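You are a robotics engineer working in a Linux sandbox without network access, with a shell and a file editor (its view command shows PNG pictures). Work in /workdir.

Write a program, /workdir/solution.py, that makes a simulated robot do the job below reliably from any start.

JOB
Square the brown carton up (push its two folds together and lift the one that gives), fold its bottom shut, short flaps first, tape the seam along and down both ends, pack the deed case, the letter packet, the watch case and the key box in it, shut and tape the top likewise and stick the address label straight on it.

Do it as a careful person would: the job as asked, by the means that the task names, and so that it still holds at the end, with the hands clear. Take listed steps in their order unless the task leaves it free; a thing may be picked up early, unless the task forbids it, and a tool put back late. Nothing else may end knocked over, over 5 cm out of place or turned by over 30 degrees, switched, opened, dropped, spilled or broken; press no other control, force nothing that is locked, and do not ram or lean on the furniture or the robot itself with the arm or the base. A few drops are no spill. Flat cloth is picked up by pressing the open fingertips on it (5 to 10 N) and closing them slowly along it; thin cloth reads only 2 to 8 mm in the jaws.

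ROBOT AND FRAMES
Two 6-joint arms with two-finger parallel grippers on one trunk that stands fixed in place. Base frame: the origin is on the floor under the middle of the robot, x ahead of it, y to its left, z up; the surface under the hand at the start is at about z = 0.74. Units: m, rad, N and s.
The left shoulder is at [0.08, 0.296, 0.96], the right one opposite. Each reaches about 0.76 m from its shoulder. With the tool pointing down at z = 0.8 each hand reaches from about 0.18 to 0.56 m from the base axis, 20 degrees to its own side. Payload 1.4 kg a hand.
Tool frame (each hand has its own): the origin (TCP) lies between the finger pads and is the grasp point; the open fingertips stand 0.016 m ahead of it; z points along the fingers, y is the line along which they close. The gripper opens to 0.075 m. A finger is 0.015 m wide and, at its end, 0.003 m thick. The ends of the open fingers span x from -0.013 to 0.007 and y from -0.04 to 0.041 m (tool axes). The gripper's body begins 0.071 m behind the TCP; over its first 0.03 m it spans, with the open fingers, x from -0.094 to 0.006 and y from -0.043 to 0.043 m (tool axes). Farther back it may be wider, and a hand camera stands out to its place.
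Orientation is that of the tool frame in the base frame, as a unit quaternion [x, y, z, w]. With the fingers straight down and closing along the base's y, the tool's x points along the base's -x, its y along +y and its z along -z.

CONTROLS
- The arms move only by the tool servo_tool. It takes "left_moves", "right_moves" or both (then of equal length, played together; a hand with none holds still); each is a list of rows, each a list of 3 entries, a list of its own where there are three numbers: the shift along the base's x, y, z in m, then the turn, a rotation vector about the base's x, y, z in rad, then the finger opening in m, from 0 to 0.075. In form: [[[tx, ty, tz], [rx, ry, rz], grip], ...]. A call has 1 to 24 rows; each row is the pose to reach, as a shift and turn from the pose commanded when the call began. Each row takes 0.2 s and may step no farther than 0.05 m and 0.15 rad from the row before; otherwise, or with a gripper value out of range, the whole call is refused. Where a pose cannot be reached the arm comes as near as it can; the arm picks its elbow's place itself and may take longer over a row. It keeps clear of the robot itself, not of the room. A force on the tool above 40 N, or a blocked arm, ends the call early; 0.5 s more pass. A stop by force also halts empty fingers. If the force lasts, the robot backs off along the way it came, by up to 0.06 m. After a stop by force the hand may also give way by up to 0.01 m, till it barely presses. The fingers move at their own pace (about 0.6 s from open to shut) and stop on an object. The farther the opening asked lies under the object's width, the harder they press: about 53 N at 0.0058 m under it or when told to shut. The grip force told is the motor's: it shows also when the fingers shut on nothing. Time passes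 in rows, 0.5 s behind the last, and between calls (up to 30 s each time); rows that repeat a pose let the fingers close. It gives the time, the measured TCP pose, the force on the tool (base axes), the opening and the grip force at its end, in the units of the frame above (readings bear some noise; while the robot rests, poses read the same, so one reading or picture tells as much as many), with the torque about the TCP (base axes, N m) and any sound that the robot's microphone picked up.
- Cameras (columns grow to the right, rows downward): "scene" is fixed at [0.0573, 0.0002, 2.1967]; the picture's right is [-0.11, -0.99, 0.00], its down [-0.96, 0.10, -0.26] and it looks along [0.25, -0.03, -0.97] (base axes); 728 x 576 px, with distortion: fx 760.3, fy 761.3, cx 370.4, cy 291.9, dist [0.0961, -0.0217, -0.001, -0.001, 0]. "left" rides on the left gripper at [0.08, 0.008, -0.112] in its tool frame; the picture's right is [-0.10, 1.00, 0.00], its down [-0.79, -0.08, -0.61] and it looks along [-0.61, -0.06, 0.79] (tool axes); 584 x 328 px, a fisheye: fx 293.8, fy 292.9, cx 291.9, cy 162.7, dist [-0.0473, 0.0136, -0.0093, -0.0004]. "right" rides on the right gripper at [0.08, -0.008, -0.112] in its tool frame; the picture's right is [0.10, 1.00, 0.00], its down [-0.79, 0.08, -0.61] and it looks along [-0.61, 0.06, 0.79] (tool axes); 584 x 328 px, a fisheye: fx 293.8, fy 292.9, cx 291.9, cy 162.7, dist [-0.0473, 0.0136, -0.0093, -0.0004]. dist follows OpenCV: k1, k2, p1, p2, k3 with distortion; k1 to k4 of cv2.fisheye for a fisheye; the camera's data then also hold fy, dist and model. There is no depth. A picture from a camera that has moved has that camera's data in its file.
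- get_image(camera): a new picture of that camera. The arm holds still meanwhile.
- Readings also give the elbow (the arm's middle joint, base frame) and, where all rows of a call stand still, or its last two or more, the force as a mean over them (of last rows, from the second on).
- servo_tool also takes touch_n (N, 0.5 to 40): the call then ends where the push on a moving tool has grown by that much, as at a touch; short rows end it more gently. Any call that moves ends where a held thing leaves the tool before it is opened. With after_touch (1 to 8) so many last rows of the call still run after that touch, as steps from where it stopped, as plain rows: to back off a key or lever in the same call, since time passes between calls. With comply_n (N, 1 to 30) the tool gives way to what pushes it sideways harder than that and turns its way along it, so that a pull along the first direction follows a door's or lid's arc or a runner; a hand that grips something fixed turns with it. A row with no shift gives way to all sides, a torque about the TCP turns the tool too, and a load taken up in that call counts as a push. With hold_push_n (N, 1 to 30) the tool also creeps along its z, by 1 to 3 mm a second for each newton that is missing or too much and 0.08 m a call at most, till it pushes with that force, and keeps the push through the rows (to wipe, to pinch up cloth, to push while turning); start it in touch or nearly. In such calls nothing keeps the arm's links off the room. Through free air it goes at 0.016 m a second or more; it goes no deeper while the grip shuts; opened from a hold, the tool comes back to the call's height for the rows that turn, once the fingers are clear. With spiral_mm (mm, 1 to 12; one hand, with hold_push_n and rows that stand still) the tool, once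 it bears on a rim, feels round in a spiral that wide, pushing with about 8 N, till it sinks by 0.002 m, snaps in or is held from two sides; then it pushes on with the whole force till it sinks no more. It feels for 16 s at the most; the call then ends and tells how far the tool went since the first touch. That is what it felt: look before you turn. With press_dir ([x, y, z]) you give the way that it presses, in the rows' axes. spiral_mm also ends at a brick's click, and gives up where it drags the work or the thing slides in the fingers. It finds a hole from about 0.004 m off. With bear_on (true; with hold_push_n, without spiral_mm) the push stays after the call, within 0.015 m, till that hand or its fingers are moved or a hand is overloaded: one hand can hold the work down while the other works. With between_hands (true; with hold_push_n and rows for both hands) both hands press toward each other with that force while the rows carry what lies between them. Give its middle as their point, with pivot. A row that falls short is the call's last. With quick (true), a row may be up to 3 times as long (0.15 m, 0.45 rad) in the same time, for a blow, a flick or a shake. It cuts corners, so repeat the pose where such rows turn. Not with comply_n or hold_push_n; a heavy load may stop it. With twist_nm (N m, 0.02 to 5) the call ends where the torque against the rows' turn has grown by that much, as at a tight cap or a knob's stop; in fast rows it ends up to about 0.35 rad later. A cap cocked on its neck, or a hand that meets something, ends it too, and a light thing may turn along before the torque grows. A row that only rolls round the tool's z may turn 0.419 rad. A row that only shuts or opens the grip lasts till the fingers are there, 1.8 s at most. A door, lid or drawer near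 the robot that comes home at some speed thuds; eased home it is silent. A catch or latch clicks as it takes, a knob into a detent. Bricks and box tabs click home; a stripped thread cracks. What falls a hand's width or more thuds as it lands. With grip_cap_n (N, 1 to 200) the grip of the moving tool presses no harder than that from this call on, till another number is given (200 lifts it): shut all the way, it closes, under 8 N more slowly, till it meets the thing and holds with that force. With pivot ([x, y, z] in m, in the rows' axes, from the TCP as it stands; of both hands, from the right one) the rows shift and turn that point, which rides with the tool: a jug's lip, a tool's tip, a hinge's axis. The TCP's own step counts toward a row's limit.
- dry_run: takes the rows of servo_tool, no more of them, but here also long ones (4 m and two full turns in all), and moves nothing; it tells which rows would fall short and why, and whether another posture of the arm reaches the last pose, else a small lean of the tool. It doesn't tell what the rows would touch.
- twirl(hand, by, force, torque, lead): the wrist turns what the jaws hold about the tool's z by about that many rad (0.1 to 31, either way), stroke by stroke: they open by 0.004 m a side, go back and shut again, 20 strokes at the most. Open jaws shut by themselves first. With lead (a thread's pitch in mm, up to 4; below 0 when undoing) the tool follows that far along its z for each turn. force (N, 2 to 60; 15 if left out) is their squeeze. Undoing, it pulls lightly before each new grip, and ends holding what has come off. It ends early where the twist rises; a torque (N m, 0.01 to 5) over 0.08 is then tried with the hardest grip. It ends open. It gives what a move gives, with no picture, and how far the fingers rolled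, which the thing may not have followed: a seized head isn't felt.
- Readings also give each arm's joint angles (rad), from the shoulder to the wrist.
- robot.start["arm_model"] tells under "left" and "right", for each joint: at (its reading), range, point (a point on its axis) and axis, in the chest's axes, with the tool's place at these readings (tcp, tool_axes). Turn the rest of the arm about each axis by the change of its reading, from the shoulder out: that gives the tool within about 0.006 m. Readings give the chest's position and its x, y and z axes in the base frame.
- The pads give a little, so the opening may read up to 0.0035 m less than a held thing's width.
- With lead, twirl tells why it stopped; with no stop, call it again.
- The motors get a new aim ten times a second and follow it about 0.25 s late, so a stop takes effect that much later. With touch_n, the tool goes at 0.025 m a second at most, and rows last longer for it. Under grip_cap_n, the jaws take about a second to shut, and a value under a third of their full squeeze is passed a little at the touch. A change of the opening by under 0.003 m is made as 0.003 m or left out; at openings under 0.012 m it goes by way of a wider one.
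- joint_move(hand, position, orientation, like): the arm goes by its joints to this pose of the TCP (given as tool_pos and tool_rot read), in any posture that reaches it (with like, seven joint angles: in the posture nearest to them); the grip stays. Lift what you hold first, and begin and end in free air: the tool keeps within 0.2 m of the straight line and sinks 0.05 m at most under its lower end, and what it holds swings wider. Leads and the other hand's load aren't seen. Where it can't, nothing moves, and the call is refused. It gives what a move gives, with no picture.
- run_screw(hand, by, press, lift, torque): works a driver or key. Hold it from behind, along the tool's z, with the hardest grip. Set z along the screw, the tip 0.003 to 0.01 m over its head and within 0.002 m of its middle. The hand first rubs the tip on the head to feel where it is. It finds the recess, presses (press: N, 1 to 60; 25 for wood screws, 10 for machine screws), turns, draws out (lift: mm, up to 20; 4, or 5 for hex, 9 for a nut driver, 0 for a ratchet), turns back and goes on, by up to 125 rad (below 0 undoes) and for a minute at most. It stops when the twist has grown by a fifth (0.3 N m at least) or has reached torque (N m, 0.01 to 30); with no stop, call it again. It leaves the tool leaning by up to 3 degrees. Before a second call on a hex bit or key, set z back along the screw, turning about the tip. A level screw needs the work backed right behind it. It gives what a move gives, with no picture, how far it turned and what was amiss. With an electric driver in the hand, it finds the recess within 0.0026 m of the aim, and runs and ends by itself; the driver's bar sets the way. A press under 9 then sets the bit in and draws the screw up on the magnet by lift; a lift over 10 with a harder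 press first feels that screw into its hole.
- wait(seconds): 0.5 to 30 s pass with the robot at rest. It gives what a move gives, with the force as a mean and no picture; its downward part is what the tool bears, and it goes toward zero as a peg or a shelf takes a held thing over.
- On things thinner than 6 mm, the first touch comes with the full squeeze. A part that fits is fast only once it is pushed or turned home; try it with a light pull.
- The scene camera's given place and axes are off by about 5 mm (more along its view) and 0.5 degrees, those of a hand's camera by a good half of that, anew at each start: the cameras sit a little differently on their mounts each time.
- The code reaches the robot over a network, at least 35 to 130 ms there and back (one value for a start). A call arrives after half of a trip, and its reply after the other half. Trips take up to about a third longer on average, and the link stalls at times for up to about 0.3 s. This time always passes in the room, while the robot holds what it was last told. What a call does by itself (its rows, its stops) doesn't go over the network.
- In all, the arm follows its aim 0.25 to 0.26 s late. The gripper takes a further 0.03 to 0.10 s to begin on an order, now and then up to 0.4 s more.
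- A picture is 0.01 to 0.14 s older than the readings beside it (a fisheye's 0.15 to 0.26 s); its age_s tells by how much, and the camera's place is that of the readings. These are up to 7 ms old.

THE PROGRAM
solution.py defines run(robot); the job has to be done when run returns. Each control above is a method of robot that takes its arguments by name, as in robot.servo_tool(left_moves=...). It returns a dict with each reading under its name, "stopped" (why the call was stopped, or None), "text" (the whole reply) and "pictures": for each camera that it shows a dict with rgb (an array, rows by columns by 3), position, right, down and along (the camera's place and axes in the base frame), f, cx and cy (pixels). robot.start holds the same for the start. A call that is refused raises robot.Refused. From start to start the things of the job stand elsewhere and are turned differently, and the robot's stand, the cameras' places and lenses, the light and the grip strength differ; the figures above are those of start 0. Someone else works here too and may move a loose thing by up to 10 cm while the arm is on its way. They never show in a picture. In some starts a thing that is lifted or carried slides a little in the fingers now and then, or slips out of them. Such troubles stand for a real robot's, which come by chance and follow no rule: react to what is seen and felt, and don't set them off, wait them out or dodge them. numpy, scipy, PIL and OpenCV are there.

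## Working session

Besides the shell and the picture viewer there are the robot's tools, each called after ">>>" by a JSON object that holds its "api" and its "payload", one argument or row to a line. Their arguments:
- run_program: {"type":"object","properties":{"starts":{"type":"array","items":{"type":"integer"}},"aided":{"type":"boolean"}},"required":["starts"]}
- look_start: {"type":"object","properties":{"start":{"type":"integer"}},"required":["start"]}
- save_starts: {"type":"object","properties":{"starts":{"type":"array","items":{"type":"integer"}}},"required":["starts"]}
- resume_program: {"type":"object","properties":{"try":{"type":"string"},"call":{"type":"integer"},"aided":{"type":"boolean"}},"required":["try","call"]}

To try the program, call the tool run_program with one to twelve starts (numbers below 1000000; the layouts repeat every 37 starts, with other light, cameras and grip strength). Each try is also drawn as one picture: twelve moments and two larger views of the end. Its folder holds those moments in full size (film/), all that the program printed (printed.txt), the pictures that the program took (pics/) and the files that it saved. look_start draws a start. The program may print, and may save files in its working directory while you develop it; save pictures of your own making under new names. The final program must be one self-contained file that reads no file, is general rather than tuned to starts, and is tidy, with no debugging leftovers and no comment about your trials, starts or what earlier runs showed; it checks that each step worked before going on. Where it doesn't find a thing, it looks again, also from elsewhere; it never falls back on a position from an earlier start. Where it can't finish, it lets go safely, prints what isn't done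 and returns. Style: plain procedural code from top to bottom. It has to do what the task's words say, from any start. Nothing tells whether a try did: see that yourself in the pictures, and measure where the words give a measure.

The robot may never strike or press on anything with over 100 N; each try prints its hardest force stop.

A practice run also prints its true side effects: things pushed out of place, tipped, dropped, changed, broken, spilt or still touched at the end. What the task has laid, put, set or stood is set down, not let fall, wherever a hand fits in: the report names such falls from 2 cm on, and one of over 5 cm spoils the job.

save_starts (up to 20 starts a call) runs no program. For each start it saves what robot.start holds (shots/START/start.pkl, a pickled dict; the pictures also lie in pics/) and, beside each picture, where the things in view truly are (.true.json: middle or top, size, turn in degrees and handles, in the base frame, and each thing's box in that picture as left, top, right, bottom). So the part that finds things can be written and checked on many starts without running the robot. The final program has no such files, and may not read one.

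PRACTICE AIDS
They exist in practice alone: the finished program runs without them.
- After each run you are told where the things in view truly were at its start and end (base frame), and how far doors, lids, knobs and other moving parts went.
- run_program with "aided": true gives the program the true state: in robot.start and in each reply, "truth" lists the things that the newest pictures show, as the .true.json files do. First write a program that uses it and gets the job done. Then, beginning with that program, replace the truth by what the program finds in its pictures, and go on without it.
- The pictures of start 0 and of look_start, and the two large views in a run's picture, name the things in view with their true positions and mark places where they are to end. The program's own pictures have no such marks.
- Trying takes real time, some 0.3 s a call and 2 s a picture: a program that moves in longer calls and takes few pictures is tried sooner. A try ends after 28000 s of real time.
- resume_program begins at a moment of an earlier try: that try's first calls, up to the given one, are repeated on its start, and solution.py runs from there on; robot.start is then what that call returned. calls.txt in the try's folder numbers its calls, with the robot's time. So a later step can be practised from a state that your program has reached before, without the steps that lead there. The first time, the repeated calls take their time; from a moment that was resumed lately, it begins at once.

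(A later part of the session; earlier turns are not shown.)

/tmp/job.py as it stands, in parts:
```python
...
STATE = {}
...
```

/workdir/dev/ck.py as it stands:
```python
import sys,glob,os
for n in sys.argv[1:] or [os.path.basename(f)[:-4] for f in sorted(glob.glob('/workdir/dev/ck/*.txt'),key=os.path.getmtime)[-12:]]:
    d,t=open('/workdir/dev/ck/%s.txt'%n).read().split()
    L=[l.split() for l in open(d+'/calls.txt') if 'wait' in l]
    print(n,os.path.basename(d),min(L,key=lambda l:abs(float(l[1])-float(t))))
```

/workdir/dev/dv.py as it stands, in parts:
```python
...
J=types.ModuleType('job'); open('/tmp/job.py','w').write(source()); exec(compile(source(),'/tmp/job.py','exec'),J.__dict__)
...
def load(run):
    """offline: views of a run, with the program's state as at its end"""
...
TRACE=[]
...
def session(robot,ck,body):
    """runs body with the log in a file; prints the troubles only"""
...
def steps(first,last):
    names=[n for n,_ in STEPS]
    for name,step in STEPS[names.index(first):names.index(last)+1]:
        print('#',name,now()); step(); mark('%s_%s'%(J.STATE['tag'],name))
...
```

View /workdir/v/b.png

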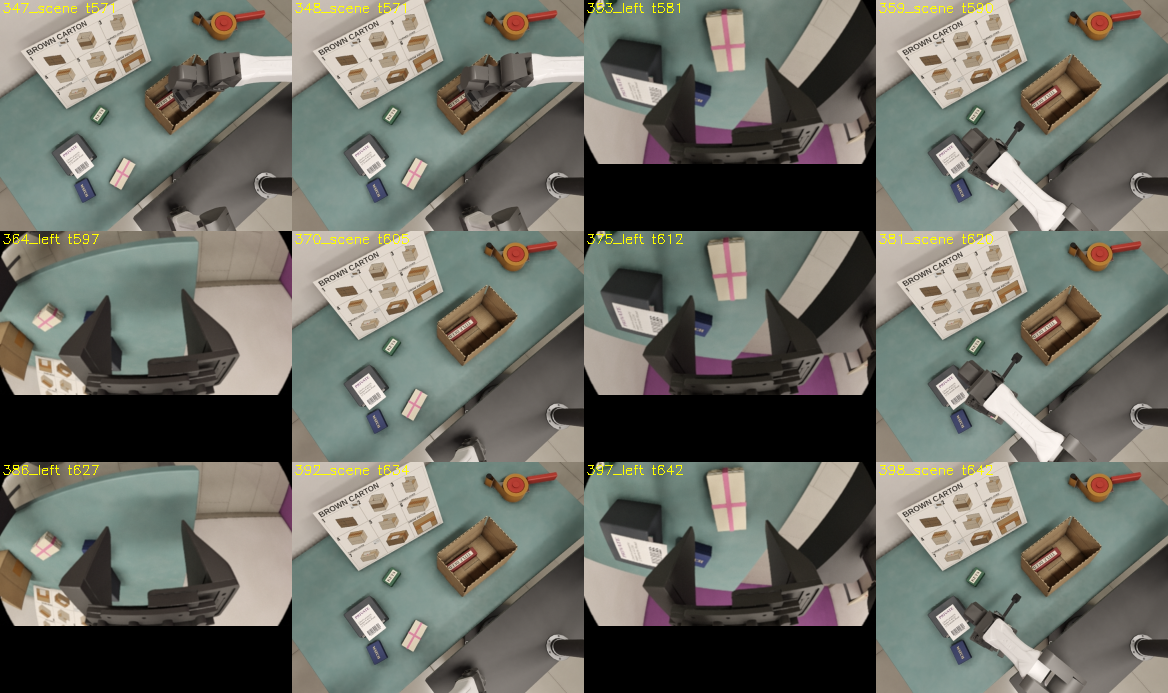

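View /workdir/v/a.png

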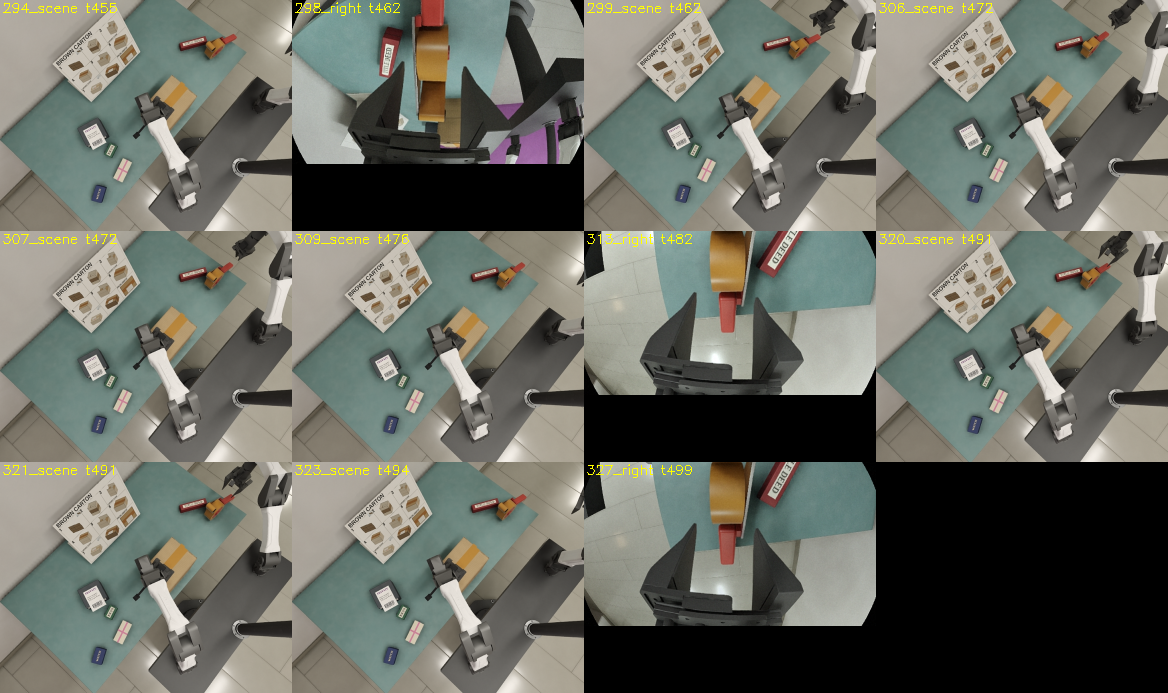

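```bash
cd /workdir; sed -n 30,200p dev/dv.py | cut -c1-330; cat dev/w.sh
```

```text
        for i,p in enumerate(P):
            op=paths[o][min(i,len(paths[o])-1)] if o in paths else J.ARM[o]['aim']
            names=['table','plate']+[n for n,t in J.THINGS.items() for b in t['boxes']]+['arm','ik']
            g=np.r_[J.gaps(h,p,J.arm_balls(o,op,J.ARM[o]['opening'])),min(J.reach_margin(h,p),.01)]; g[0]+=.006; g[-2]+=.005
            for n,d in zip(names,g):
                if n not in QUIET and d<worst.get((h[0],n),(-.002,))[0]: worst[h[0],n]=(round(float(d),3),i,len(P))
    if worst: print('   WARN',worst,where())
    if not fake() and any(n=='plate' and v[0]<-.012 for (h,n),v in worst.items()): raise RuntimeError('plate or ik')
    _play(paths,jaws,**k); return True
QUIET={'carton'}
J.play=play
_look=J.look
def look(c):
    v=_look(c); v['rgb']=J.STATE['robot'].last['pictures'][c]['rgb']; v['lens']={k:x for k,x in J.STATE['robot'].last['pictures'][c].items() if k!='rgb'}
    v['truth']=J.STATE['robot'].last.get('truth'); v['arm']=copy.deepcopy(J.ARM); v['t']=J.STATE['reply']['time_s']; VIEWS.append({k:x for k,x in v.items() if k not in('rays','colour')}); return v
J.look=look
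def start(robot,name=None):
    spy=Spy(robot)
    if 'left_tool_pos' not in spy.start: spy.start=robot.wait(seconds=.5)
    J.begin(spy)
    if name:
        a,b,c,t=pickle.load(open('/workdir/dev/ck/%s.pkl'%name,'rb')); J.STATE.update(a); [J.ARM[h].update(b[h]) for h in b]; J.THINGS.update(c); TR.update(t)
        if fake(): robot.cmd={h:J.ARM[h]['sent'] for h in J.HANDS}; J.STATE['reply']=robot.out()
def state(): return {k:v for k,v in J.STATE.items() if k not in('robot','reply') and k[0]!='rays'}
def mark(name):
    if fake(): return
    J.pause()
    pickle.dump((state(),J.ARM,J.THINGS,TR),open('/workdir/dev/ck/%s.pkl'%name,'wb'))
    open('/workdir/dev/ck/%s.txt'%name,'w').write('%s %.1f'%(os.getcwd(),J.STATE['reply']['time_s']))
def finish():
    if fake(): return
    pickle.dump(([{k:x for k,x in v.items() if k not in('rays','colour')} for v in VIEWS],LOG,state(),J.ARM,J.THINGS),open('views.pkl','wb'))
def st(h,tag=''):
    if fake(): return
    p,R=J.true_pose(h); a=J.ARM[h]['aim']; r=J.STATE['reply']
    print(tag,h[0],'t%.0f'%r['time_s'],p,'err',((p-a[0])*1000).round(1),np.degrees(J.rotvec(R@a[1].T)).round(1),'F',r[h+'_force'],'w',r[h+'_gripper_width'])
def carton(tag='',cam='scene'):
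    J.look(cam); out=[]
    for t in J.STATE['robot'].last.get('truth') or []:
        n=t['name']
        if n=='brown carton': out.append('C %s yaw %s tilt %s'%(t['centre'],t['yaw'],t['tilt']))
        elif n=='brown carton inside': out.append('I %s'%t['top'])
        elif n.startswith('brown carton') and 'now' in t and abs(t['now'])>=1 and 'back wall' not in n: out.append(''.join(w[:2] for w in n.split()[2:4])+' %.0f'%t['now'])
    print(tag,'' if fake() else ' | '.join(sorted(out)))
def load(run):
    """offline: views of a run, with the program's state as at its end"""
    d=sorted(glob.glob('/workdir/runs/*'),key=os.path.getmtime)[-1] if run=='last' else glob.glob('/workdir/runs/%s*'%run)[0]
    V,L,a,b,c=pickle.load(open(d+'/views.pkl','rb'))
    for k in [k for k in J.STATE if k[0]=='rays']: del J.STATE[k]
    J.STATE.update(a); J.ARM.update(b); J.THINGS.clear(); J.THINGS.update(c)
    for v in V:
        if v['camera']!='scene': J.STATE['reply']={v['camera']+'_joint angles':np.insert(v['joints'],2,0)}
        v.update(J.view_of(v['camera'],dict(v['lens'],rgb=v['rgb'])))
    return V,L
def pixels(v,P):
    import cam
    c=dict(v['lens']); p,R=J.camera_pose(v); c['position']=p; c['right'],c['down'],c['along']=R.T; c['dist']=np.array(c['dist']); c['rgb']=v['rgb']
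    return c if P is None else cam.project(c,P)
def from_truth(s):
    from layouts import truth
    T=dict(TR) if s is None else {**truth(s),**TR}
    for n,(size,_) in J.GOODS.items():
      if n in T: J.note(n,[*T[n]['centre'][:2],np.radians(T[n]['yaw'])],J.standing(size))
    t=T['address label']; a=np.radians(t['yaw']+90); J.note('feeder',[t['centre'][0]+.026*np.cos(a),t['centre'][1]+.026*np.sin(a),a],J.standing(J.FEEDER))
    if 'red tape gun' not in T: return
    t=T['red tape gun']; J.note('gun',[*t['centre'][:2],np.radians(t['yaw'])],J.standing([.11,.11,.06])+[.033,.007,0],J.standing([.13,.022,.045])+[-.088,-.017,0],J.standing([.07,.05,.06])+[.12,-.037,0])
X,Y,Z=np.eye(3); rad=np.radians; deg=np.degrees

def walls(t=''):
    J.look('scene'); r=J.STATE['reply']
    if fake(): return
    new={x['name'][13:]:x for x in J.STATE['robot'].last.get('truth') or [] if x['name'].startswith('brown carton ')}
    a=[180-x['now'] if n=='back wall' else x['now'] for n,x in new.items() if n.endswith('wall') and 'now' in x]
    print(t,'t%.0f'%r['time_s'],r['left_force'],r['right_force'],'a',a[:1],*['%s%s'%(h[0],new[h+' wall']['centre']) for h in ('left','right','back') if h+' wall' in new][:2],
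      *['%s%s %.0f'%(h[0],e[0],new['%s %s flap'%(h,e)]['now']) for e in('bottom','top') for h in('left','right','front','back') if abs(new.get('%s %s flap'%(h,e),{'now':0})['now'])>=1])
    return a[0] if a else None

def true_rim(look=True):
    if look: J.look('scene')
    l,r=(np.array(TR['brown carton %s wall'%h]['centre']) for h in J.HANDS); d=l-r
    yaw=np.arctan2(-d[0],d[1]); c=(l+r)/2+[0,0,.051]-np.array(GAUGE)
    J.note('carton',[c[0],c[1],yaw],J.standing([.17,.26,c[2]-.74+.08]))
    return c,J.yawed(yaw)
GAUGE=[.007,.004,0]

def gun_spot():
    t=TR['red tape gun']; return np.array([t['centre'][0]-GAUGE[0],t['centre'][1]-GAUGE[1],rad(t['yaw'])])
def gun(tag='',cams=('scene',)):
    for c in cams:
        J.look(c)
        if fake(): return
        for t in J.STATE['robot'].last.get('truth') or []:
            if 'tape' in t['name'] or 'gun' in t['name']: print(tag,c,{k:v for k,v in t.items() if k not in('box',)})
def P(*a,**k): assert J.play(*a,**k)
def M(*a,**k): J.move(*a,**k)
R,L='right','left'

def roller(tag,rim):
    if fake(): return
    p,A=J.true_pose(R); r=(p+A@J.ARM[R]['point']-rim[0])@rim[1]; a=J.ARM[R]['aim']; w=(a[0]+a[1]@J.ARM[R]['point']-rim[0])@rim[1]; rp=J.STATE['reply']
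    print(tag,'t%.0f'%rp['time_s'],'roller',(r*1000).round(0),'err',((r-w)*1000).round(1),'rot',deg(J.rotvec(A@a[1].T)).round(1),'F',rp['right_force'],rp['right_ft_torque'])

_loc=J.find_carton
def find_carton(*a,**k):
    if fake(): return np.pi/2
    r=_loc(*a,**k); T={t['name']:t for t in J.STATE['robot'].last.get('truth') or []}; i=T.get('brown carton inside'); f=J.STATE.get('fit')
    print('  carton t%.0f'%J.STATE['reply']['time_s'],r and round(deg(r)),J.THINGS['carton']['spot'],f and '%.2f'%f[0],f and f[1]*1000,'true',i and (i['top'],i['yaw']),
      *['%s%s %.0f'%(h[0],e[0],T['brown carton %s %s flap'%(h,e)]['now']) for e in('bottom','top') for h in('left','right','front','back') if abs(T.get('brown carton %s %s flap'%(h,e),{'now':0})['now'])>=1])
    return r
J.find_carton=find_carton
def pick_gun(g,s=None):
    J.carry_nothing(R); s=J.STATE['gun spot'] if s is None else s; J.ARM[R]['opening']=.06; J.THINGS.pop('gun',None)
    J.travel({R:J.at_gun(s,g,.1)}); M({R:[J.at_gun(s,g)]},.02); J.set_opening([R],0); J.carry_gun(g); M({R:[J.at_gun(s,g,.15)]},.02); J.STATE['gun spot']=s
def drop_gun(g):
    s=J.STATE['gun spot']; J.travel({R:J.at_gun(s,g,.1)}); M({R:[J.at_gun(s,g,.01)]},.02); M({R:[J.at_gun(s,g,0)]},.004); J.carry_nothing(R); P({R:[J.ARM[R]['aim']]}); J.set_opening([R],.06); M({R:[J.at_gun(s,g,.12)]})
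    J.note('gun',s,J.standing([.11,.11,.06])+[.033,.007,0],J.standing([.13,.022,.045])+[-.088,-.017,0],J.standing([.07,.05,.06])+[.12,-.037,0])

def where():
    import traceback
    return ' '.join('%s:%d'%(f.name,f.lineno) for f in traceback.extract_stack() if f.filename.endswith(('job.py','solution.py')) and f.name not in('move','play','persist','<lambda>'))[-60:]

_find=J.find
def find(name,views):
    if fake(): return True
    r=_find(name,views); t={t['name']:t for t in J.STATE['robot'].last.get('truth') or []}.get({'gun':'red tape gun','feeder':'address label'}.get(name,name))
    s=J.THINGS[name]['spot'] if r else None
    print('  find',name,views[0]['camera'],s,'%.2f'%J.STATE['fit'] if r else '','err',r and t and (((s[:2]-t['centre'][:2])*1000).round(),round(deg(J.wrap(s[2]-rad(t['yaw']),np.pi/2)))))
    return r
J.find=find
_op=J.opening_of
def opening_of(h):
    if not fake(): return _op(h)
    f=sys._getframe(1)
    return f.f_locals.get('width',.021 if 'gun' in f.f_code.co_name else 0 if 'label' in f.f_code.co_name else .003) if J.ARM.get(h) and J.ARM[h]['opening']==0 else _op(h)
J.opening_of=opening_of
def label(tag,cams=('right',)):
    for c in cams:
        J.look(c)
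    if not fake(): print(tag,J.STATE['reply']['left_force'],J.STATE['reply']['left_gripper_width'],[{k:v for k,v in t.items() if k not in('box','name','size')} for t in J.STATE['robot'].last.get('truth') or [] if 'address' in t['name']])

STEPS=[('look_round',J.look_round),('make_room',J.make_room),('square_up',lambda:J.persist(J.square_up,tries=6)),('bottom',lambda:J.shut(J.ONE_END_SHUT)),('tape1',lambda:J.tape_seam(J.ONE_END_SHUT)),
 ('turn_over',J.turn_over),('pack',J.pack),('top',J.shut_top),('tape2',lambda:J.tape_seam(J.BOTH_ENDS_SHUT)),('label',J.stick_label),('return_gun',J.return_gun)]
def wrapper(name):
    def deco(f):
        old=getattr(J,name); setattr(J,name,lambda *a,**k:f(old,*a,**k))
    return deco
def now(): return 't%.0f'%J.STATE['reply']['time_s']
@wrapper('look')
def _(old,c): return {'camera':c} if fake() and J.THINGS else old(c)
@wrapper('find_lying_carton')
def _(old,v):
    if fake() and 'rays' not in v:
        if J.STATE.pop('dragged',0): J.note('carton',J.STATE['opening spot'],J.FLAT)
        return .035
    r=old(v); t=TR.get('brown carton')
    if not fake(): print('  lying',now(),r,J.spot_of('carton'),'true',t and (t['centre'],t['yaw']))
    return r
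@wrapper('drag')
def _(old,ways,*a):
    J.STATE['dragged']=len(ways)==2
    old(ways,*a)
@wrapper('share_of')
def _(old,v,colour,*a):
    if fake(): return 1
    r=old(v,colour,*a); print('  share',v['camera'],colour,'%.2f'%r); return r
@wrapper('grip_as_seen')
def _(old):
    if fake(): return J.gun_grip(*J.TAPING_GRIP)
    try: return old()
    finally: print('  grip',J.STATE['fit'])
@wrapper('put_aside')
#!/bin/bash
# w.sh FIRST LAST [CK] [extra python]
ck=None; [ -n "$3" ] && ck="'$3'"
cat > /workdir/solution.py <<E
import sys; sys.path.insert(0,'/workdir/dev')
from dv import *
def body():
    ${4:-pass}
    steps('$1','$2')
def run(robot): session(robot,$ck,body)
E
[ -n "$3" ] && python /workdir/dev/ck.py $3
exit 0
```

```bash
cd /workdir; sed -n 200,300p dev/dv.py | cut -c1-260
```

```text
@wrapper('put_aside')
def _(old,n,*k):
    a=J.spot_of(n) if n in J.THINGS else None; r=old(n,*k); fake() and r or print('  aside',n,a,r and J.spot_of(n)); return r
@wrapper('persist')
def _(old,step,*a,**k):
    def loud(*a):
        try: return step(*a)
        except J.Trouble as e:
            import traceback
            print('  !!',now(),step.__name__,str(e)[:150],' '.join('%s:%d'%(f.name,f.lineno) for f in traceback.extract_tb(e.__traceback__) if f.filename.endswith('job.py') and f.name not in('move','play'))); raise
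    return old(loud,*a,**dict(k,tries=1) if fake() else k)
@wrapper('label_in_hand')
def _(old): return fake() or old()
def quiet(fn,thing):
    @wrapper(fn)
    def _(old,*a):
        n=thing(*a); QUIET.add(n)
        try: return old(*a)
        finally: QUIET.discard(n)
quiet('take_good',lambda h,n,g:n); quiet('take_gun',lambda g:'gun'); quiet('take_label',lambda g:'feeder')

TRACE=[]
@wrapper('play')
def _(old,paths,*a,**k):
    try: return old(paths,*a,**k)
    finally:
        if TRACE and not fake():
            w=where().split()[-2:]
            for c in TRACE[1:]: J.look(c)
            walls('   > '+' '.join(w)+' '+' '.join('%s%s w%.3f'%(h[0],((J.true_pose(h)[0]-J.ARM[h]['aim'][0])*1000).round().astype(int),_op(h)) for h in paths))
def session(robot,ck,body):
    """runs body with the log in a file; prints the troubles only"""
    import contextlib,io,traceback
    start(robot,ck); tag=os.path.basename(os.getcwd()).replace('start',''); J.STATE['tag']=tag; buf=open('log.txt','w',buffering=1) if not fake() else sys.stdout
    with contextlib.redirect_stdout(buf):
        try: body(); print('# END',now())
        except Exception as e: print('FAILED',now(),repr(e)[:200],' '.join('%s:%d'%(f.name,f.lineno) for f in traceback.extract_tb(e.__traceback__)[1:] if f.name not in('_','loud','persist','<lambda>'))); carton('end')
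        finally: finish()
    if fake(): return
    buf.close(); print(''.join([l[:160].rstrip()+'\n' for l in open('log.txt') if l.startswith(('  !!','FAILED','# END'))][-6:]))
def steps(first,last):
    names=[n for n,_ in STEPS]
    for name,step in STEPS[names.index(first):names.index(last)+1]:
        print('#',name,now()); step(); mark('%s_%s'%(J.STATE['tag'],name))
@wrapper('feel_table')
def _(old,poses):
    if fake(): return
    QUIET.add('table'); t=TRACE[:]; TRACE.clear(); old(poses); TRACE.extend(t); QUIET.discard('table'); print('  felt',*['%s %.1f'%(h[0],J.ARM[h]['felt']*1000) for h in poses])
@wrapper('mount_by_fingers')
def _(old,v):
    r=old(v); print('  mount',(r*1000).round(1)); return r
@wrapper('push_flap')
def _(old,h,*a):
    r=old(h,*a); fake() or print("  flap",h,"%.1f N"%r); return r
@wrapper('lag_of')
def _(old,*a): return 0 if fake() else old(*a)
@wrapper('roll')
def _(old,top,places,**k):
    try: return old(top,places,**k)
    finally:
      if fake(): J.STATE['tape heard']=True
      else:
        t={x['name']:x for x in J.STATE['reply'].get('truth') or []}; off=''
        if ROLLER_TRUTH:
            J.STATE['robot'].get_image('scene'); J.STATE['robot'].get_image(R); g=TR['red tape gun']; c,hd=np.array(g['centre']),np.array(g['handles'][0]); i=TR['brown carton']; a=rad(i['yaw']); a=J.wrap(a,np.pi/2)
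            d=(c+(c-hd)*.142/.093-i['centre']); d[1]=places[-1][0]; d=d@J.yawed(a)@X; off=round((d-np.sign(d)*.0815)*1000+3.5)
        print('  roll',places[-1][:2],'err',*['%.0f'%(-1000*J.lag_of(R,w)) for w in np.eye(3)],'true x',off,J.STATE['reply']['right_force'],J.STATE['tape heard'])
ROLLER_TRUTH=[]
@wrapper('take_good')
def _(old,h,n,g):
    print('  take',n,h[0],J.spot_of(n),np.array(g),'room %.3f'%J.picking_room(n,J.spot_of(n),h,g),'' if J.lies_flat(n) else J.size_of(n)) if not fake() or J.picking_room(n,J.spot_of(n),h,g)<.008 else 0
    return old(h,n,g)
@wrapper('dragging')
def _(old,h,a,b,p,*k): J.STATE['stroke']=(b-a,k); return old(h,a,b,p,*k)
@wrapper('draw_to')
def _(old,h,n,*k):
    a=J.spot_of(n); QUIET.add(n); r=old(h,n,*k); QUIET.discard(n); r and print('  draw',n,a,J.STATE['stroke'])
    if r and fake(): J.note(n,a+J.STATE['stroke'][0],J.THINGS[n]['body'])
    return r
@wrapper('label_choice')
def _(old):
    r=old(); t,l=J.label_poses(*r); c=J.box_round(J.tube(J.BOTH_ENDS_SHUT),r[1])
    print('  label',r[0],r[1]-J.STATE['work spot'],'%.3f %.3f'%(min(J.box_gap(*J.arm_balls(L,p,.03),c) for p in t),J.room(L,t+l,.03,['feeder','carton']))); return r
@wrapper('route')
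def _(old,h,goal,*a):
    r=old(h,goal,*a); b=J.ARM[h]['held balls']
    if r and len(b) and fake():
        c=np.array([p[0]+p[1]@b[:,:3].mean(0) for p in [J.ARM[h]['aim']]+r]); rr=np.hypot(c[:,0]-.06,c[:,1]-.3*J.SIDE[h]); w=J.within_table(c); e=[0,-1]
        print('  way',J.ARM[h]['good'][0][:3] if J.ARM[h]['good'] else 'gun',len(r),'len %.2f up %.2f r %.2f %.2f in %.2f %.2f'%(np.linalg.norm(np.diff(c,axis=0),axis=1).sum(),c[:,2].max()-c[e,2].max(),rr.max(),rr[e].max(),w.min(),w[e].min()))
    return r
@wrapper('gripped_as_meant')
def _(f,*a):
    if fake(): return True
    r=f(*a); print('   ends',J.STATE['fit'],r); return r
@wrapper('left_out')
def _(f):
    if fake(): J.park(); return []
    r=f(); print('   left out',r)
    if INCARTON:
        fl=J.top_of(0)[0]; v=J.look_from(R,[fl+[x,-.05,.35] for x in(-.03,-.06,-.09)],fl); J.park()
        for w in filter(None,(v,J.look('scene'))): [J.share_of(w,J.GOODS[n][1],*J.top_of(J.ONE_END_SHUT),(.075,.115)) for n in J.GOODS]
```

```bash
cd /workdir; cat > solution.py <<'E'
import sys; sys.path.insert(0,'/workdir/dev')
from dv import *
def body():
    if '190' in J.STATE['tag']:
        steps('look_round','square_up'); TRACE.append(1); steps('bottom','bottom')
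    else: steps('look_round','look_round')
def run(robot): session(robot,None,body)
E
```

```text
(no output)
```

>>> {"api": "run_program", "payload": {
  "starts": [190,189,193,195,196],
  "aided": true
}}

```text
start 190: the program ran to its end; ended at 269 s after 200 calls; force stops 0; side effects: none; picture: runs/163_start190/film.png
truly, at the start (base frame, m): brown carton middle [0.324, 0.049, 0.742], turned -73.0 degrees; deed case middle [0.342, -0.482, 0.758], turned -20.0 degrees; brown carton inside top [0.281, 0.036, 0.823], turned -73.0 degrees; letter packet middle [0.328, 0.337, 0.752], turned 70.0 degrees; watch case middle [0.454, 0.481, 0.756], turned -164.0 degrees; key box middle [0.46, 0.266, 0.753], turned -80.0 degrees; address label middle [0.559, 0.338, 0.815], turned -99.0 degrees; brown carton front bottom flap middle [0.236, 0.023, 0.742], turned to 0.0 degrees (shut 90.0, open 0.0); brown carton left bottom flap middle [0.228, 0.062, 0.748], turned to 0.0 degrees (shut 90.0, open 0.0); brown carton back bottom flap middle [0.283, -0.13, 0.751], turned to 0.0 degrees (shut 90.0, open 0.0); brown carton left wall middle [0.312, 0.088, 0.748], turned to 2.0 degrees (shut 90.0, open 0.0); brown carton back wall middle [0.37, -0.104, 0.751], turned to 178.0 degrees (shut 90.0, open 0.0); brown carton front top flap middle [0.411, 0.076, 0.742], turned to 0.0 degrees (shut 90.0, open 0.0); brown carton left top flap middle [0.396, 0.113, 0.748], turned to 0.0 degrees (shut 90.0, open 0.0); brown carton back top flap middle [0.457, -0.077, 0.751], turned to 0.0 degrees (shut 90.0, open 0.0); label feeder middle [0.585, 0.334, 0.777], turned -99.0 degrees
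truly, at the end (base frame, m): brown carton middle [0.425, 0.012, 0.871], turned -127.0 degrees; deed case middle [0.342, -0.482, 0.758], turned -20.0 degrees; brown carton inside top [0.49, -0.037, 0.916], turned -127.0 degrees; letter packet middle [0.328, 0.337, 0.752], turned 70.0 degrees; watch case middle [0.454, 0.481, 0.756], turned -164.0 degrees; key box middle [0.46, 0.269, 0.753], turned -81.0 degrees; address label middle [0.559, 0.338, 0.815], turned -99.0 degrees; brown carton right bottom flap middle [0.44, -0.106, 0.911], turned to 100.6 degrees (shut 90.0, open 0.0); brown carton right wall middle [0.414, -0.137, 0.871], turned to 87.6 degrees (shut 90.0, open 0.0); brown carton front bottom flap middle [0.424, 0.013, 0.963], turned to -1.1 degrees (shut 90.0, open 0.0); brown carton back bottom flap middle [0.527, -0.073, 0.949], turned to 48.9 degrees (shut 90.0, open 0.0); brown carton front top flap middle [0.424, 0.013, 0.78], turned to -1.0 degrees (shut 90.0, open 0.0); brown carton left bottom flap middle [0.536, 0.026, 0.92], turned to 87.2 degrees (shut 90.0, open 0.0); brown carton left wall middle [0.562, 0.057, 0.871], turned to 87.6 degrees (shut 90.0, open 0.0); brown carton back wall middle [0.551, -0.092, 0.871], turned to 92.4 degrees (shut 90.0, open 0.0); brown carton right top flap middle [0.414, -0.137, 0.784], turned to 0.4 degrees (shut 90.0, open 0.0)
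truly, parts that move: brown carton front bottom flap turns from 90 (shut) to 0 (open) degrees: 0 at the start, -3.6 to 14.3 on the way, -1.1 at the end; brown carton left bottom flap turns from 90 (shut) to 0 (open) degrees: 0 at the start, -10.8 to 113 on the way, 87.2 at the end; brown carton back bottom flap turns from 90 (shut) to 0 (open) degrees: 0 at the start, -3.5 to 89.8 on the way, 48.9 at the end; brown carton left wall turns from 90 (shut) to 0 (open) degrees: 2 at the start, 2 to 92.9 on the way, 87.6 at the end; brown carton back wall turns from 90 (shut) to 0 (open) degrees: 178 at the start, 87.1 to 178 on the way, 92.4 at the end; brown carton front top flap turns from 90 (shut) to 0 (open) degrees: 0 at the start, -13.1 to 2.5 on the way, -1 at the end; brown carton left top flap turns from 90 (shut) to 0 (open) degrees: 0 at the start, -1.1 to 0 on the way, -1.1 at the end; brown carton back top flap turns from 90 (shut) to 0 (open) degrees: 0 at the start, 0 to 1.5 on the way, 0.3 at the end
  !! t172 square_up the left arm fell short square_up:1464 stand_up:1155 set_opening:299 send:240
# END t269

start 189: the program ran to its end; ended at 74 s after 54 calls; force stops 0; side effects: none; picture: runs/163_start189/film.png
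truly, at the start (base frame, m): brown carton middle [0.475, 0.04, 0.742], turned -90.0 degrees; deed case middle [0.449, -0.537, 0.758], turned 128.0 degrees; brown carton inside top [0.43, 0.04, 0.823], turned -90.0 degrees; letter packet middle [0.463, 0.424, 0.752], turned -90.0 degrees; watch case middle [0.558, 0.398, 0.756], turned 126.0 degrees; key box middle [0.33, 0.316, 0.753], turned 23.0 degrees; address label middle [0.59, 0.28, 0.815], turned -90.0 degrees; red tape gun middle [0.504, -0.348, 0.769], turned 5.0 degrees; brown carton right bottom flap middle [0.388, -0.16, 0.745], turned to -0.0 degrees (shut 90.0, open 0.0); brown carton back bottom flap middle [0.384, -0.12, 0.751], turned to 0.0 degrees (shut 90.0, open 0.0); brown carton back wall middle [0.475, -0.12, 0.751], turned to 178.0 degrees (shut 90.0, open 0.0)
truly, at the end (base frame, m): brown carton middle [0.475, 0.04, 0.742], turned -90.0 degrees; deed case middle [0.449, -0.537, 0.758], turned 128.0 degrees; brown carton inside top [0.43, 0.04, 0.823], turned -90.0 degrees; letter packet middle [0.463, 0.424, 0.752], turned -90.0 degrees; watch case middle [0.558, 0.398, 0.756], turned 126.0 degrees; key box middle [0.33, 0.316, 0.753], turned 23.0 degrees; address label middle [0.59, 0.28, 0.815], turned -90.0 degrees
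truly, parts that move: brown carton right bottom flap turns from 90 (shut) to 0 (open) degrees: -0 at the start, -0 to -0 on the way, -0 at the end; brown carton back bottom flap turns from 90 (shut) to 0 (open) degrees: 0 at the start, 0 to 0 on the way, 0 at the end; brown carton back wall turns from 90 (shut) to 0 (open) degrees: 178 at the start, 178 to 178 on the way, 178 at the end; brown carton left bottom flap turns from 90 (shut) to 0 (open) degrees: 0 at the start, 0 to 0 on the way, 0 at the end; brown carton left wall turns from 90 (shut) to 0 (open) degrees: 2 at the start, 2 to 2 on the way, 2 at the end; brown carton front bottom flap turns from 90 (shut) to 0 (open) degrees: 0 at the start, 0 to 0 on the way, 0 at the end; brown carton left top flap turns from 90 (shut) to 0 (open) degrees: 0 at the start, 0 to 0 on the way, 0 at the end; brown carton front top flap turns from 90 (shut) to 0 (open) degrees: 0 at the start, 0 to 0 on the way, 0 at the end
# END t74

start 193: the program ran to its end; ended at 76 s after 55 calls; force stops 0; side effects: none; picture: runs/163_start193/film.png
truly, at the start (base frame, m): deed case middle [0.641, -0.36, 0.758], turned -175.0 degrees; brown carton inside top [0.451, 0.209, 0.823], turned -103.0 degrees; letter packet middle [0.402, 0.409, 0.752], turned -43.0 degrees; watch case middle [0.617, 0.595, 0.756], turned -44.0 degrees; key box middle [0.425, 0.534, 0.753], turned -173.0 degrees; address label middle [0.694, 0.437, 0.815], turned -107.0 degrees; brown carton back bottom flap middle [0.37, 0.064, 0.751], turned to 0.0 degrees (shut 90.0, open 0.0); brown carton left bottom flap middle [0.419, 0.258, 0.748], turned to 0.0 degrees (shut 90.0, open 0.0); brown carton front bottom flap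 middle [0.406, 0.22, 0.742], turned to 0.0 degrees (shut 90.0, open 0.0); brown carton left wall middle [0.504, 0.238, 0.748], turned to 2.0 degrees (shut 90.0, open 0.0); brown carton back wall middle [0.459, 0.043, 0.751], turned to 178.0 degrees (shut 90.0, open 0.0); brown carton left top flap middle [0.589, 0.218, 0.748], turned to 0.0 degrees (shut 90.0, open 0.0); brown carton back top flap middle [0.548, 0.023, 0.751], turned to 0.0 degrees (shut 90.0, open 0.0); brown carton front top flap middle [0.584, 0.178, 0.742], turned to 0.0 degrees (shut 90.0, open 0.0); label feeder middle [0.718, 0.43, 0.777], turned -107.0 degrees; red tape gun middle [0.558, -0.172, 0.769], turned 12.0 degrees
truly, at the end (base frame, m): deed case middle [0.641, -0.36, 0.758], turned -175.0 degrees; brown carton inside top [0.451, 0.209, 0.823], turned -103.0 degrees; letter packet middle [0.402, 0.409, 0.752], turned -43.0 degrees; watch case middle [0.617, 0.595, 0.756], turned -44.0 degrees; key box middle [0.425, 0.534, 0.753], turned -173.0 degrees; address label middle [0.694, 0.437, 0.815], turned -107.0 degrees
truly, parts that move: brown carton back bottom flap turns from 90 (shut) to 0 (open) degrees: 0 at the start, 0 to 0 on the way, 0 at the end; brown carton left bottom flap turns from 90 (shut) to 0 (open) degrees: 0 at the start, 0 to 0 on the way, 0 at the end; brown carton front bottom flap turns from 90 (shut) to 0 (open) degrees: 0 at the start, 0 to 0 on the way, 0 at the end; brown carton left wall turns from 90 (shut) to 0 (open) degrees: 2 at the start, 2 to 2 on the way, 2 at the end; brown carton back wall turns from 90 (shut) to 0 (open) degrees: 178 at the start, 178 to 178 on the way, 178 at the end; brown carton left top flap turns from 90 (shut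) to 0 (open) degrees: 0 at the start, 0 to 0 on the way, 0 at the end; brown carton back top flap turns from 90 (shut) to 0 (open) degrees: 0 at the start, 0 to 0 on the way, 0 at the end; brown carton front top flap turns from 90 (shut) to 0 (open) degrees: 0 at the start, 0 to 0 on the way, 0 at the end
# END t76

start 195: the program ran to its end; ended at 84 s after 55 calls; force stops 0; side effects: none; picture: runs/163_start195/film.png
truly, at the start (base frame, m): brown carton middle [0.339, 0.169, 0.742], turned -86.0 degrees; deed case middle [0.324, -0.368, 0.758], turned 10.0 degrees; brown carton inside top [0.295, 0.165, 0.823], turned -86.0 degrees; letter packet middle [0.312, 0.374, 0.752], turned 112.0 degrees; watch case middle [0.355, 0.524, 0.756], turned 170.0 degrees; key box middle [0.556, 0.214, 0.753], turned -72.0 degrees; address label middle [0.456, 0.473, 0.815], turned -91.0 degrees; brown carton back bottom flap middle [0.26, 0.003, 0.751], turned to 0.0 degrees (shut 90.0, open 0.0); brown carton back wall middle [0.351, 0.009, 0.751], turned to 178.0 degrees (shut 90.0, open 0.0); brown carton front bottom flap middle [0.248, 0.162, 0.742], turned to 0.0 degrees (shut 90.0, open 0.0); brown carton back top flap middle [0.442, 0.016, 0.751], turned to 0.0 degrees (shut 90.0, open 0.0); brown carton left bottom flap middle [0.249, 0.202, 0.748], turned to 0.0 degrees (shut 90.0, open 0.0); brown carton left wall middle [0.336, 0.209, 0.748], turned to 2.0 degrees (shut 90.0, open 0.0); brown carton front top flap middle [0.43, 0.175, 0.742], turned to 0.0 degrees (shut 90.0, open 0.0); brown carton left top flap middle [0.424, 0.215, 0.748], turned to 0.0 degrees (shut 90.0, open 0.0); red tape gun middle [0.43, -0.175,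 0.769], turned 13.0 degrees
truly, at the end (base frame, m): brown carton middle [0.339, 0.169, 0.742], turned -86.0 degrees; deed case middle [0.324, -0.368, 0.758], turned 10.0 degrees; brown carton inside top [0.295, 0.165, 0.823], turned -86.0 degrees; letter packet middle [0.312, 0.374, 0.752], turned 112.0 degrees; watch case middle [0.355, 0.524, 0.756], turned 170.0 degrees; key box middle [0.556, 0.214, 0.753], turned -72.0 degrees; address label middle [0.456, 0.473, 0.815], turned -91.0 degrees; label feeder middle [0.482, 0.472, 0.777], turned -91.0 degrees; brown carton left bottom flap middle [0.249, 0.202, 0.748], turned to 0.0 degrees (shut 90.0, open 0.0)
truly, parts that move: brown carton back bottom flap turns from 90 (shut) to 0 (open) degrees: 0 at the start, 0 to 0 on the way, 0 at the end; brown carton back wall turns from 90 (shut) to 0 (open) degrees: 178 at the start, 178 to 178 on the way, 178 at the end; brown carton front bottom flap turns from 90 (shut) to 0 (open) degrees: 0 at the start, 0 to 0 on the way, 0 at the end; brown carton back top flap turns from 90 (shut) to 0 (open) degrees: 0 at the start, 0 to 0 on the way, 0 at the end; brown carton left bottom flap turns from 90 (shut) to 0 (open) degrees: 0 at the start, 0 to 0 on the way, 0 at the end; brown carton left wall turns from 90 (shut) to 0 (open) degrees: 2 at the start, 2 to 2 on the way, 2 at the end; brown carton front top flap turns from 90 (shut) to 0 (open) degrees: 0 at the start, 0 to 0 on the way, 0 at the end; brown carton left top flap turns from 90 (shut) to 0 (open) degrees: 0 at the start, 0 to 0 on the way, 0 at the end
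# END t84

start 196: the program ran to its end; ended at 80 s after 55 calls; force stops 0; side effects: none; picture: runs/163_start196/film.png
truly, at the start (base frame, m): brown carton middle [0.374, 0.173, 0.742], turned -84.0 degrees; deed case middle [0.646, -0.389, 0.758], turned 168.0 degrees; brown carton inside top [0.33, 0.168, 0.823], turned -84.0 degrees; letter packet middle [0.379, 0.392, 0.752], turned 106.0 degrees; watch case middle [0.39, 0.554, 0.756], turned -64.0 degrees; key box middle [0.496, 0.358, 0.753], turned -74.0 degrees; address label middle [0.597, 0.359, 0.815], turned -109.0 degrees; brown carton back bottom flap middle [0.3, 0.004, 0.751], turned to 0.0 degrees (shut 90.0, open 0.0); brown carton back wall middle [0.391, 0.014, 0.751], turned to 178.0 degrees (shut 90.0, open 0.0); brown carton front bottom flap middle [0.284, 0.163, 0.742], turned to 0.0 degrees (shut 90.0, open 0.0); brown carton left bottom flap middle [0.283, 0.204, 0.748], turned to 0.0 degrees (shut 90.0, open 0.0); brown carton left wall middle [0.37, 0.213, 0.748], turned to 2.0 degrees (shut 90.0, open 0.0); brown carton back top flap middle [0.482, 0.023, 0.751], turned to 0.0 degrees (shut 90.0, open 0.0); brown carton left top flap middle [0.457, 0.222, 0.748], turned to 0.0 degrees (shut 90.0, open 0.0); brown carton front top flap middle [0.465, 0.182, 0.742], turned to 0.0 degrees (shut 90.0, open 0.0); label feeder middle [0.622, 0.35, 0.777], turned -109.0 degrees
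truly, at the end (base frame, m): brown carton middle [0.374, 0.173, 0.742], turned -84.0 degrees; deed case middle [0.646, -0.389, 0.758], turned 168.0 degrees; brown carton inside top [0.33, 0.168, 0.823], turned -84.0 degrees; letter packet middle [0.379, 0.392, 0.752], turned 106.0 degrees; watch case middle [0.39, 0.554, 0.756], turned -64.0 degrees; key box middle [0.496, 0.358, 0.753], turned -74.0 degrees; address label middle [0.597, 0.359, 0.815], turned -109.0 degrees; brown carton left bottom flap middle [0.283, 0.204, 0.748], turned to 0.0 degrees (shut 90.0, open 0.0)
truly, parts that move: brown carton back bottom flap turns from 90 (shut) to 0 (open) degrees: 0 at the start, 0 to 0 on the way, 0 at the end; brown carton back wall turns from 90 (shut) to 0 (open) degrees: 178 at the start, 178 to 178 on the way, 178 at the end; brown carton front bottom flap turns from 90 (shut) to 0 (open) degrees: 0 at the start, 0 to 0 on the way, 0 at the end; brown carton left bottom flap turns from 90 (shut) to 0 (open) degrees: 0 at the start, 0 to 0 on the way, 0 at the end; brown carton left wall turns from 90 (shut) to 0 (open) degrees: 2 at the start, 2 to 2 on the way, 2 at the end; brown carton back top flap turns from 90 (shut) to 0 (open) degrees: 0 at the start, 0 to 0 on the way, 0 at the end; brown carton left top flap turns from 90 (shut) to 0 (open) degrees: 0 at the start, 0 to 0 on the way, 0 at the end; brown carton front top flap turns from 90 (shut) to 0 (open) degrees: 0 at the start, 0 to 0 on the way, 0 at the end
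# END t80
```

```bash
cd /workdir; sed -n '/# square_up/,$p' runs/163_start190/log.txt | sed 's/ \+/ /g' | cut -c1-250 | awk 'NR<12 || NR>24'; python3 - <<'E'
import pickle,numpy as np
np.set_printoptions(precision=3,suppress=True)
for s in (189,190,193,195,196):
    a,b,c,t=pickle.load(open('/workdir/dev/ck/163_%d_look_round.pkl'%s,'rb'))
    for h in b: print(s,h,b[h]['offset'],b[h]['shift'],b[h]['mount'])
E
```

```text
# square_up t113
 lying t115 0.035 [0.316 0.049 0.299] true ([0.324, 0.049, 0.742], -73.0)
 lying t130 0.035 [ 0.407 0.028 -0.02 ] true ([0.415, 0.03, 0.742], -92.0)
 carton t135 90 [ 0.407 0.028 -0.02 ] 1.00 [ 0.589 0.715 3.971 200. ] true ([0.37, 0.031, 0.823], -92.0)
 carton t135 1 [ 0.407 0.028 -0.018] 0.78 [0.602 0.702 3.905 4.327] true ([0.37, 0.031, 0.823], -92.0)
 felt l -2.5 r -1.3
 carton t152 90 [ 0.411 0.036 -0.03 ] 0.97 [ 0.725 0.514 5.494 200. ] true ([0.371, 0.033, 0.824], -92.0)
 STOP t162 row 1 (left hand): the held thing left the tool and_up:1148 set_opening:299 send:226 l* [ 6. -3. 16.] F[-0.5, 0.9, -0.6]<-[-0.4, 1.4, 1.3] r [ 6. 6. 12.] F[0.0, 0.1, -1.0]<-[1.8, -0.8, 6.8]
 NOTE t172 left hand out of reach, approached as far as the arm can: row 1 (row 1: the arm can't take that pose from this posture; short by 0.0 m and 0.07 rad)
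 !! t172 square_up the left arm fell short square_up:1464 stand_up:1155 set_opening:299 send:240
 carton t185 44 [ 0.4 -0.036 0.599] 0.60 [1.006 0.84 5.523 8.784] true ([0.394, 0.026, 0.916], -56.0)
 > fold_short_flaps:1393 set_opening:299 r[-1 1 -3] w0.075 t218 [-1.2, 0.5, 1.6] [0.3, -0.3, -0.8] a [86.9] l[0.41, 0.129, 0.872] r[0.425, -0.114, 0.872] rb 129 bb 1 lt -1 ft 1
 > fold_short_flaps:1394 travel:388 r[-2 -1 -3] w0.075 t222 [-0.5, 1.7, 3.7] [-1.5, 0.4, 0.0] a [86.9] l[0.411, 0.129, 0.872] r[0.425, -0.114, 0.872] rb 129 bb 1 lt -1
 > shut:1471 fold_short_flaps:1395 r[ 0 -2 -3] w0.075 t223 [-0.7, 0.7, 1.6] [1.0, -1.1, 1.4] a [86.9] l[0.411, 0.129, 0.872] r[0.425, -0.114, 0.872] rb 129 bb 1 lt -1
 > pinch:1432 set_opening:299 r[ 1 -1 -3] w0.003 t225 [-1.3, 0.4, 0.4] [1.1, -1.4, 1.0] a [91.0] l[0.41, 0.129, 0.871] r[0.407, -0.115, 0.871] rb 101 lt -1
 > fold_short_flaps:1397 set_opening:299 l[ -8 9 -11] w0.013 t226 [-0.8, 1.5, 0.0] [0.8, -0.9, 0.2] a [87.6] l[0.41, 0.134, 0.871] r[0.407, -0.11, 0.871] lb 1 rb 101 lt -1
 > fold_short_flaps:1398 fold_short_flap:1379 l[-8 11 -8] w0.014 t228 [-0.3, 3.4, -1.0] [0.4, -1.5, 0.1] a [92.3] l[0.405, 0.126, 0.872] r[0.407, -0.118, 0.871] lb 9 rb 101 bb -1 lt -1
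 > fold_short_flap:1380 push_flap:1361 l[-12 15 -12] w0.031 r[ 0 -2 -3] w0.003 t229 [-0.1, 5.5, 0.0] [1.1, -6.0, 1.0] a [92.3] l[0.399, 0.122, 0.873] r[0.408, -0.122, 0.873] lb 19 rb 101 lt -1
 > fold_short_flap:1380 push_flap:1366 l[-12 13 -13] w0.031 r[ 0 -2 -2] w0.003 t230 [0.4, 5.0, -0.6] [-1.4, -5.2, -0.3] a [92.3] l[0.399, 0.12, 0.873] r[0.409, -0.123, 0.873] lb 22 rb 101 lt -1
 > fold_short_flap:1380 push_flap:1366 l[-11 9 -12] w0.031 r[ 0 -1 -2] w0.003 t231 [-1.6, 6.7, -0.7] [1.6, -6.3, -1.2] a [92.3] l[0.4, 0.121, 0.873] r[0.41, -0.122, 0.872] lb 26 rb 101 lt -1
 > fold_short_flap:1380 push_flap:1361 l[ -9 12 -13] w0.041 r[ 1 -1 -2] w0.003 t232 [-0.3, 5.9, 1.1] [2.0, -5.7, -0.4] a [92.3] l[0.401, 0.122, 0.871] r[0.41, -0.122, 0.872] lb 50 rb 101 lt -1 ft 1
 > fold_short_flap:1380 push_flap:1361 l[-10 14 -14] w0.040 r[-1 -3 -3] w0.003 t234 [1.1, 0.4, 5.6] [-2.0, -1.7, 1.2] a [92.3] l[0.401, 0.122, 0.871] r[0.407, -0.121, 0.872] lb 113 rb 101 lt -1 ft 1
 flap left 7.1 N
 > shut:1471 fold_short_flaps:1399 r[ 1 -3 -1] w0.003 t237 [-0.2, -0.2, 1.5] [1.1, -1.4, 3.9] a [90.6] l[0.406, 0.127, 0.872] r[0.405, -0.117, 0.871] lb 111 rb 101 bb 40 lt -1
 > shut:1471 fold_short_flaps:1400 l[ -7 5 -11] w0.040 t239 [-1.0, -0.5, -0.8] [0.9, -1.1, 3.0] a [87.6] l[0.406, 0.131, 0.872] r[0.405, -0.112, 0.871] lb 84 rb 100 bb 40 bt 2
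 > shut:1472 fold_long_flaps:1408 r[-1 -1 1] w0.003 t241 [0.0, 0.2, -0.3] [0.1, -1.1, 2.4] a [87.6] l[0.402, 0.133, 0.875] r[0.404, -0.111, 0.871] lb 88 rb 100 bb 76 bt 1
 > fold_long_flaps:1409 set_opening:299 l[ -7 5 -10] w0.000 t242 [0.8, 0.3, 0.5] [0.4, -0.3, 1.6] a [87.6] l[0.402, 0.133, 0.875] r[0.404, -0.111, 0.871] lb 88 rb 100 bb 76 bt 1
 > fold_long_flaps:1410 travel:388 l[ -8 8 -11] w0.000 t246 [-1.2, 0.0, 0.4] [0.5, -1.2, 1.8] a [87.6] l[0.402, 0.133, 0.875] r[0.404, -0.111, 0.871] lb 88 rb 100 bb 76 bt 1
 > shut:1472 fold_long_flaps:1411 l[-10 7 -13] w0.000 t247 [-1.8, 0.7, 0.4] [0.3, -0.3, 2.2] a [87.6] l[0.405, 0.133, 0.875] r[0.405, -0.111, 0.871] lb 88 rb 100 fb 4 bb 76 bt 2
 > fold_long_flaps:1413 push_flap:1361 l[ 0 11 -11] w0.013 r[-3 1 1] w0.003 t249 [-5.5, 2.0, 1.9] [3.2, -0.5, 2.3] a [88.4] l[0.418, 0.134, 0.875] r[0.403, -0.109, 0.871] lb 88 rb 100 fb 14 bb 76
 > fold_long_flaps:1413 push_flap:1361 l[ -8 9 -13] w0.024 r[ 0 -1 1] w0.003 t250 [-5.2, 1.8, 5.3] [6.4, -1.1, 1.1] a [89.3] l[0.431, 0.13, 0.871] r[0.405, -0.112, 0.871] lb 89 rb 100 fb 12 bb 76
 flap left 6.0 N
 > shut:1472 fold_long_flaps:1414 r[-1 0 2] w0.003 t252 [-5.4, 2.7, 3.3] [5.6, -1.0, -0.8] a [90.3] l[0.433, 0.131, 0.871] r[0.405, -0.111, 0.876] lb 87 rb 100 fb 12 bb 41
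 > fold_long_flaps:1416 push_flap:1361 l[-21 6 -14] w0.040 r[ 4 -3 3] w0.003 t253 [-7.3, 2.1, 7.4] [6.2, -1.1, 0.5] a [90.0] l[0.444, 0.127, 0.871] r[0.411, -0.114, 0.879] lb 86 rb 100 fb 13 bb 42 ft -4
 > fold_long_flaps:1416 push_flap:1361 l[-20 -5 -2] w0.074 r[ 21 -11 4] w0.004 t255 [-10.4, 4.8, 17.1] [8.0, -4.3, 1.2] a [88.9] l[0.481, 0.119, 0.87] r[0.43, -0.119, 0.88] lb 86 rb 100 fb 5 bb 44 ft -13
 flap left 6.0 N
 > shut:1472 fold_long_flaps:1420 r[ 8 -1 1] w0.050 t257 [-2.1, 0.3, 0.8] [1.9, -1.7, 0.8] a [87.5] l[0.484, 0.128, 0.872] r[0.419, -0.106, 0.872] lb 84 rb 100 bb 44 lt -1
 > shut:1472 fold_long_flaps:1421 r[-4 -5 -8] w0.050 l[-18 17 -28] w0.075 t260 [-0.3, -0.9, 0.7] [-0.4, -0.4, 3.6] a [87.6] l[0.492, 0.119, 0.871] r[0.413, -0.112, 0.871] lb 90 rb 100 bb 90
 > shut:1472 fold_long_flaps:1423 l[ -9 8 -11] w0.075 r[ -7 -9 -15] w0.050 t262 [-0.6, -0.4, -0.6] [-0.1, 1.0, 4.5] a [87.6] l[0.503, 0.11, 0.872] r[0.419, -0.118, 0.871] lb 90 rb 109 fb -2 bb 87
 > shut:1472 fold_long_flaps:1425 l[-13 6 -10] w0.050 t264 [-1.8, 0.1, -0.7] [0.5, 0.2, 3.9] a [91.4] l[0.545, 0.078, 0.871] r[0.413, -0.127, 0.871] lb 90 rb 111 fb -3 bb 85
 > shut:1472 fold_long_flaps:1426 l[-11 8 -11] w0.050 t265 [-2.7, 1.6, 7.3] [1.6, -2.9, 4.8] a [92.3] l[0.558, 0.063, 0.871] r[0.41, -0.131, 0.871] lb 90 rb 112 fb -4 bb 85
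 > shut:1472 fold_long_flaps:1427 r[ 0 0 -3] w0.050 l[-18 23 -27] w0.050 t268 [-0.5, -0.4, 0.4] [-0.5, 0.2, -0.9] a [87.6] l[0.562, 0.057, 0.871] r[0.414, -0.137, 0.871] lb 87 rb 101 fb -1 bb 49 ft -1
# END t269
189 left [-0.001 -0.003 -0.     0.025  0.026 -0.016] [ 0.002  0.002 -0.003] [-0.002 -0.     0.002  0.001 -0.006  0.002]
189 right [-0.006 -0.008  0.008 -0.022 -0.03   0.002] [-0.003 -0.003 -0.   ] [ 0.001  0.002 -0.001 -0.001 -0.004  0.001]
190 left [-0.016  0.001  0.01   0.042 -0.022 -0.016] [ 0.006  0.    -0.001] [-0.005 -0.001  0.012 -0.003 -0.001 -0.002]
190 right [-0.011 -0.002  0.011  0.016  0.028  0.001] [-0.001  0.     0.001] [-0.    -0.004  0.003  0.002 -0.004  0.002]
193 left [-0.013 -0.011  0.015  0.028 -0.013  0.006] [ 0.007  0.004 -0.001] [ 0.002 -0.001  0.001  0.001  0.     0.002]
193 right [-0.001  0.001  0.004 -0.032 -0.029 -0.039] [-0.006 -0.003  0.   ] [-0.003 -0.001  0.005  0.002 -0.001 -0.001]
195 left [-0.004 -0.009 -0.002 -0.053 -0.023  0.037] [-0.011  0.004 -0.003] [-0.003  0.     0.002  0.003 -0.005  0.   ]
195 right [ 0.     0.007  0.008 -0.031  0.005 -0.09 ] [ 0.001 -0.002  0.003] [-0.007  0.001  0.001  0.001 -0.002 -0.003]
196 left [-0.004 -0.008  0.014  0.031 -0.022 -0.057] [ 0.011  0.002 -0.002] [-0.    -0.002  0.002 -0.002 -0.006  0.001]
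196 right [ 0.     0.007  0.    -0.04  -0.016 -0.071] [-0.008 -0.002  0.002] [-0.002  0.004  0.004 -0.    -0.002 -0.004]
```

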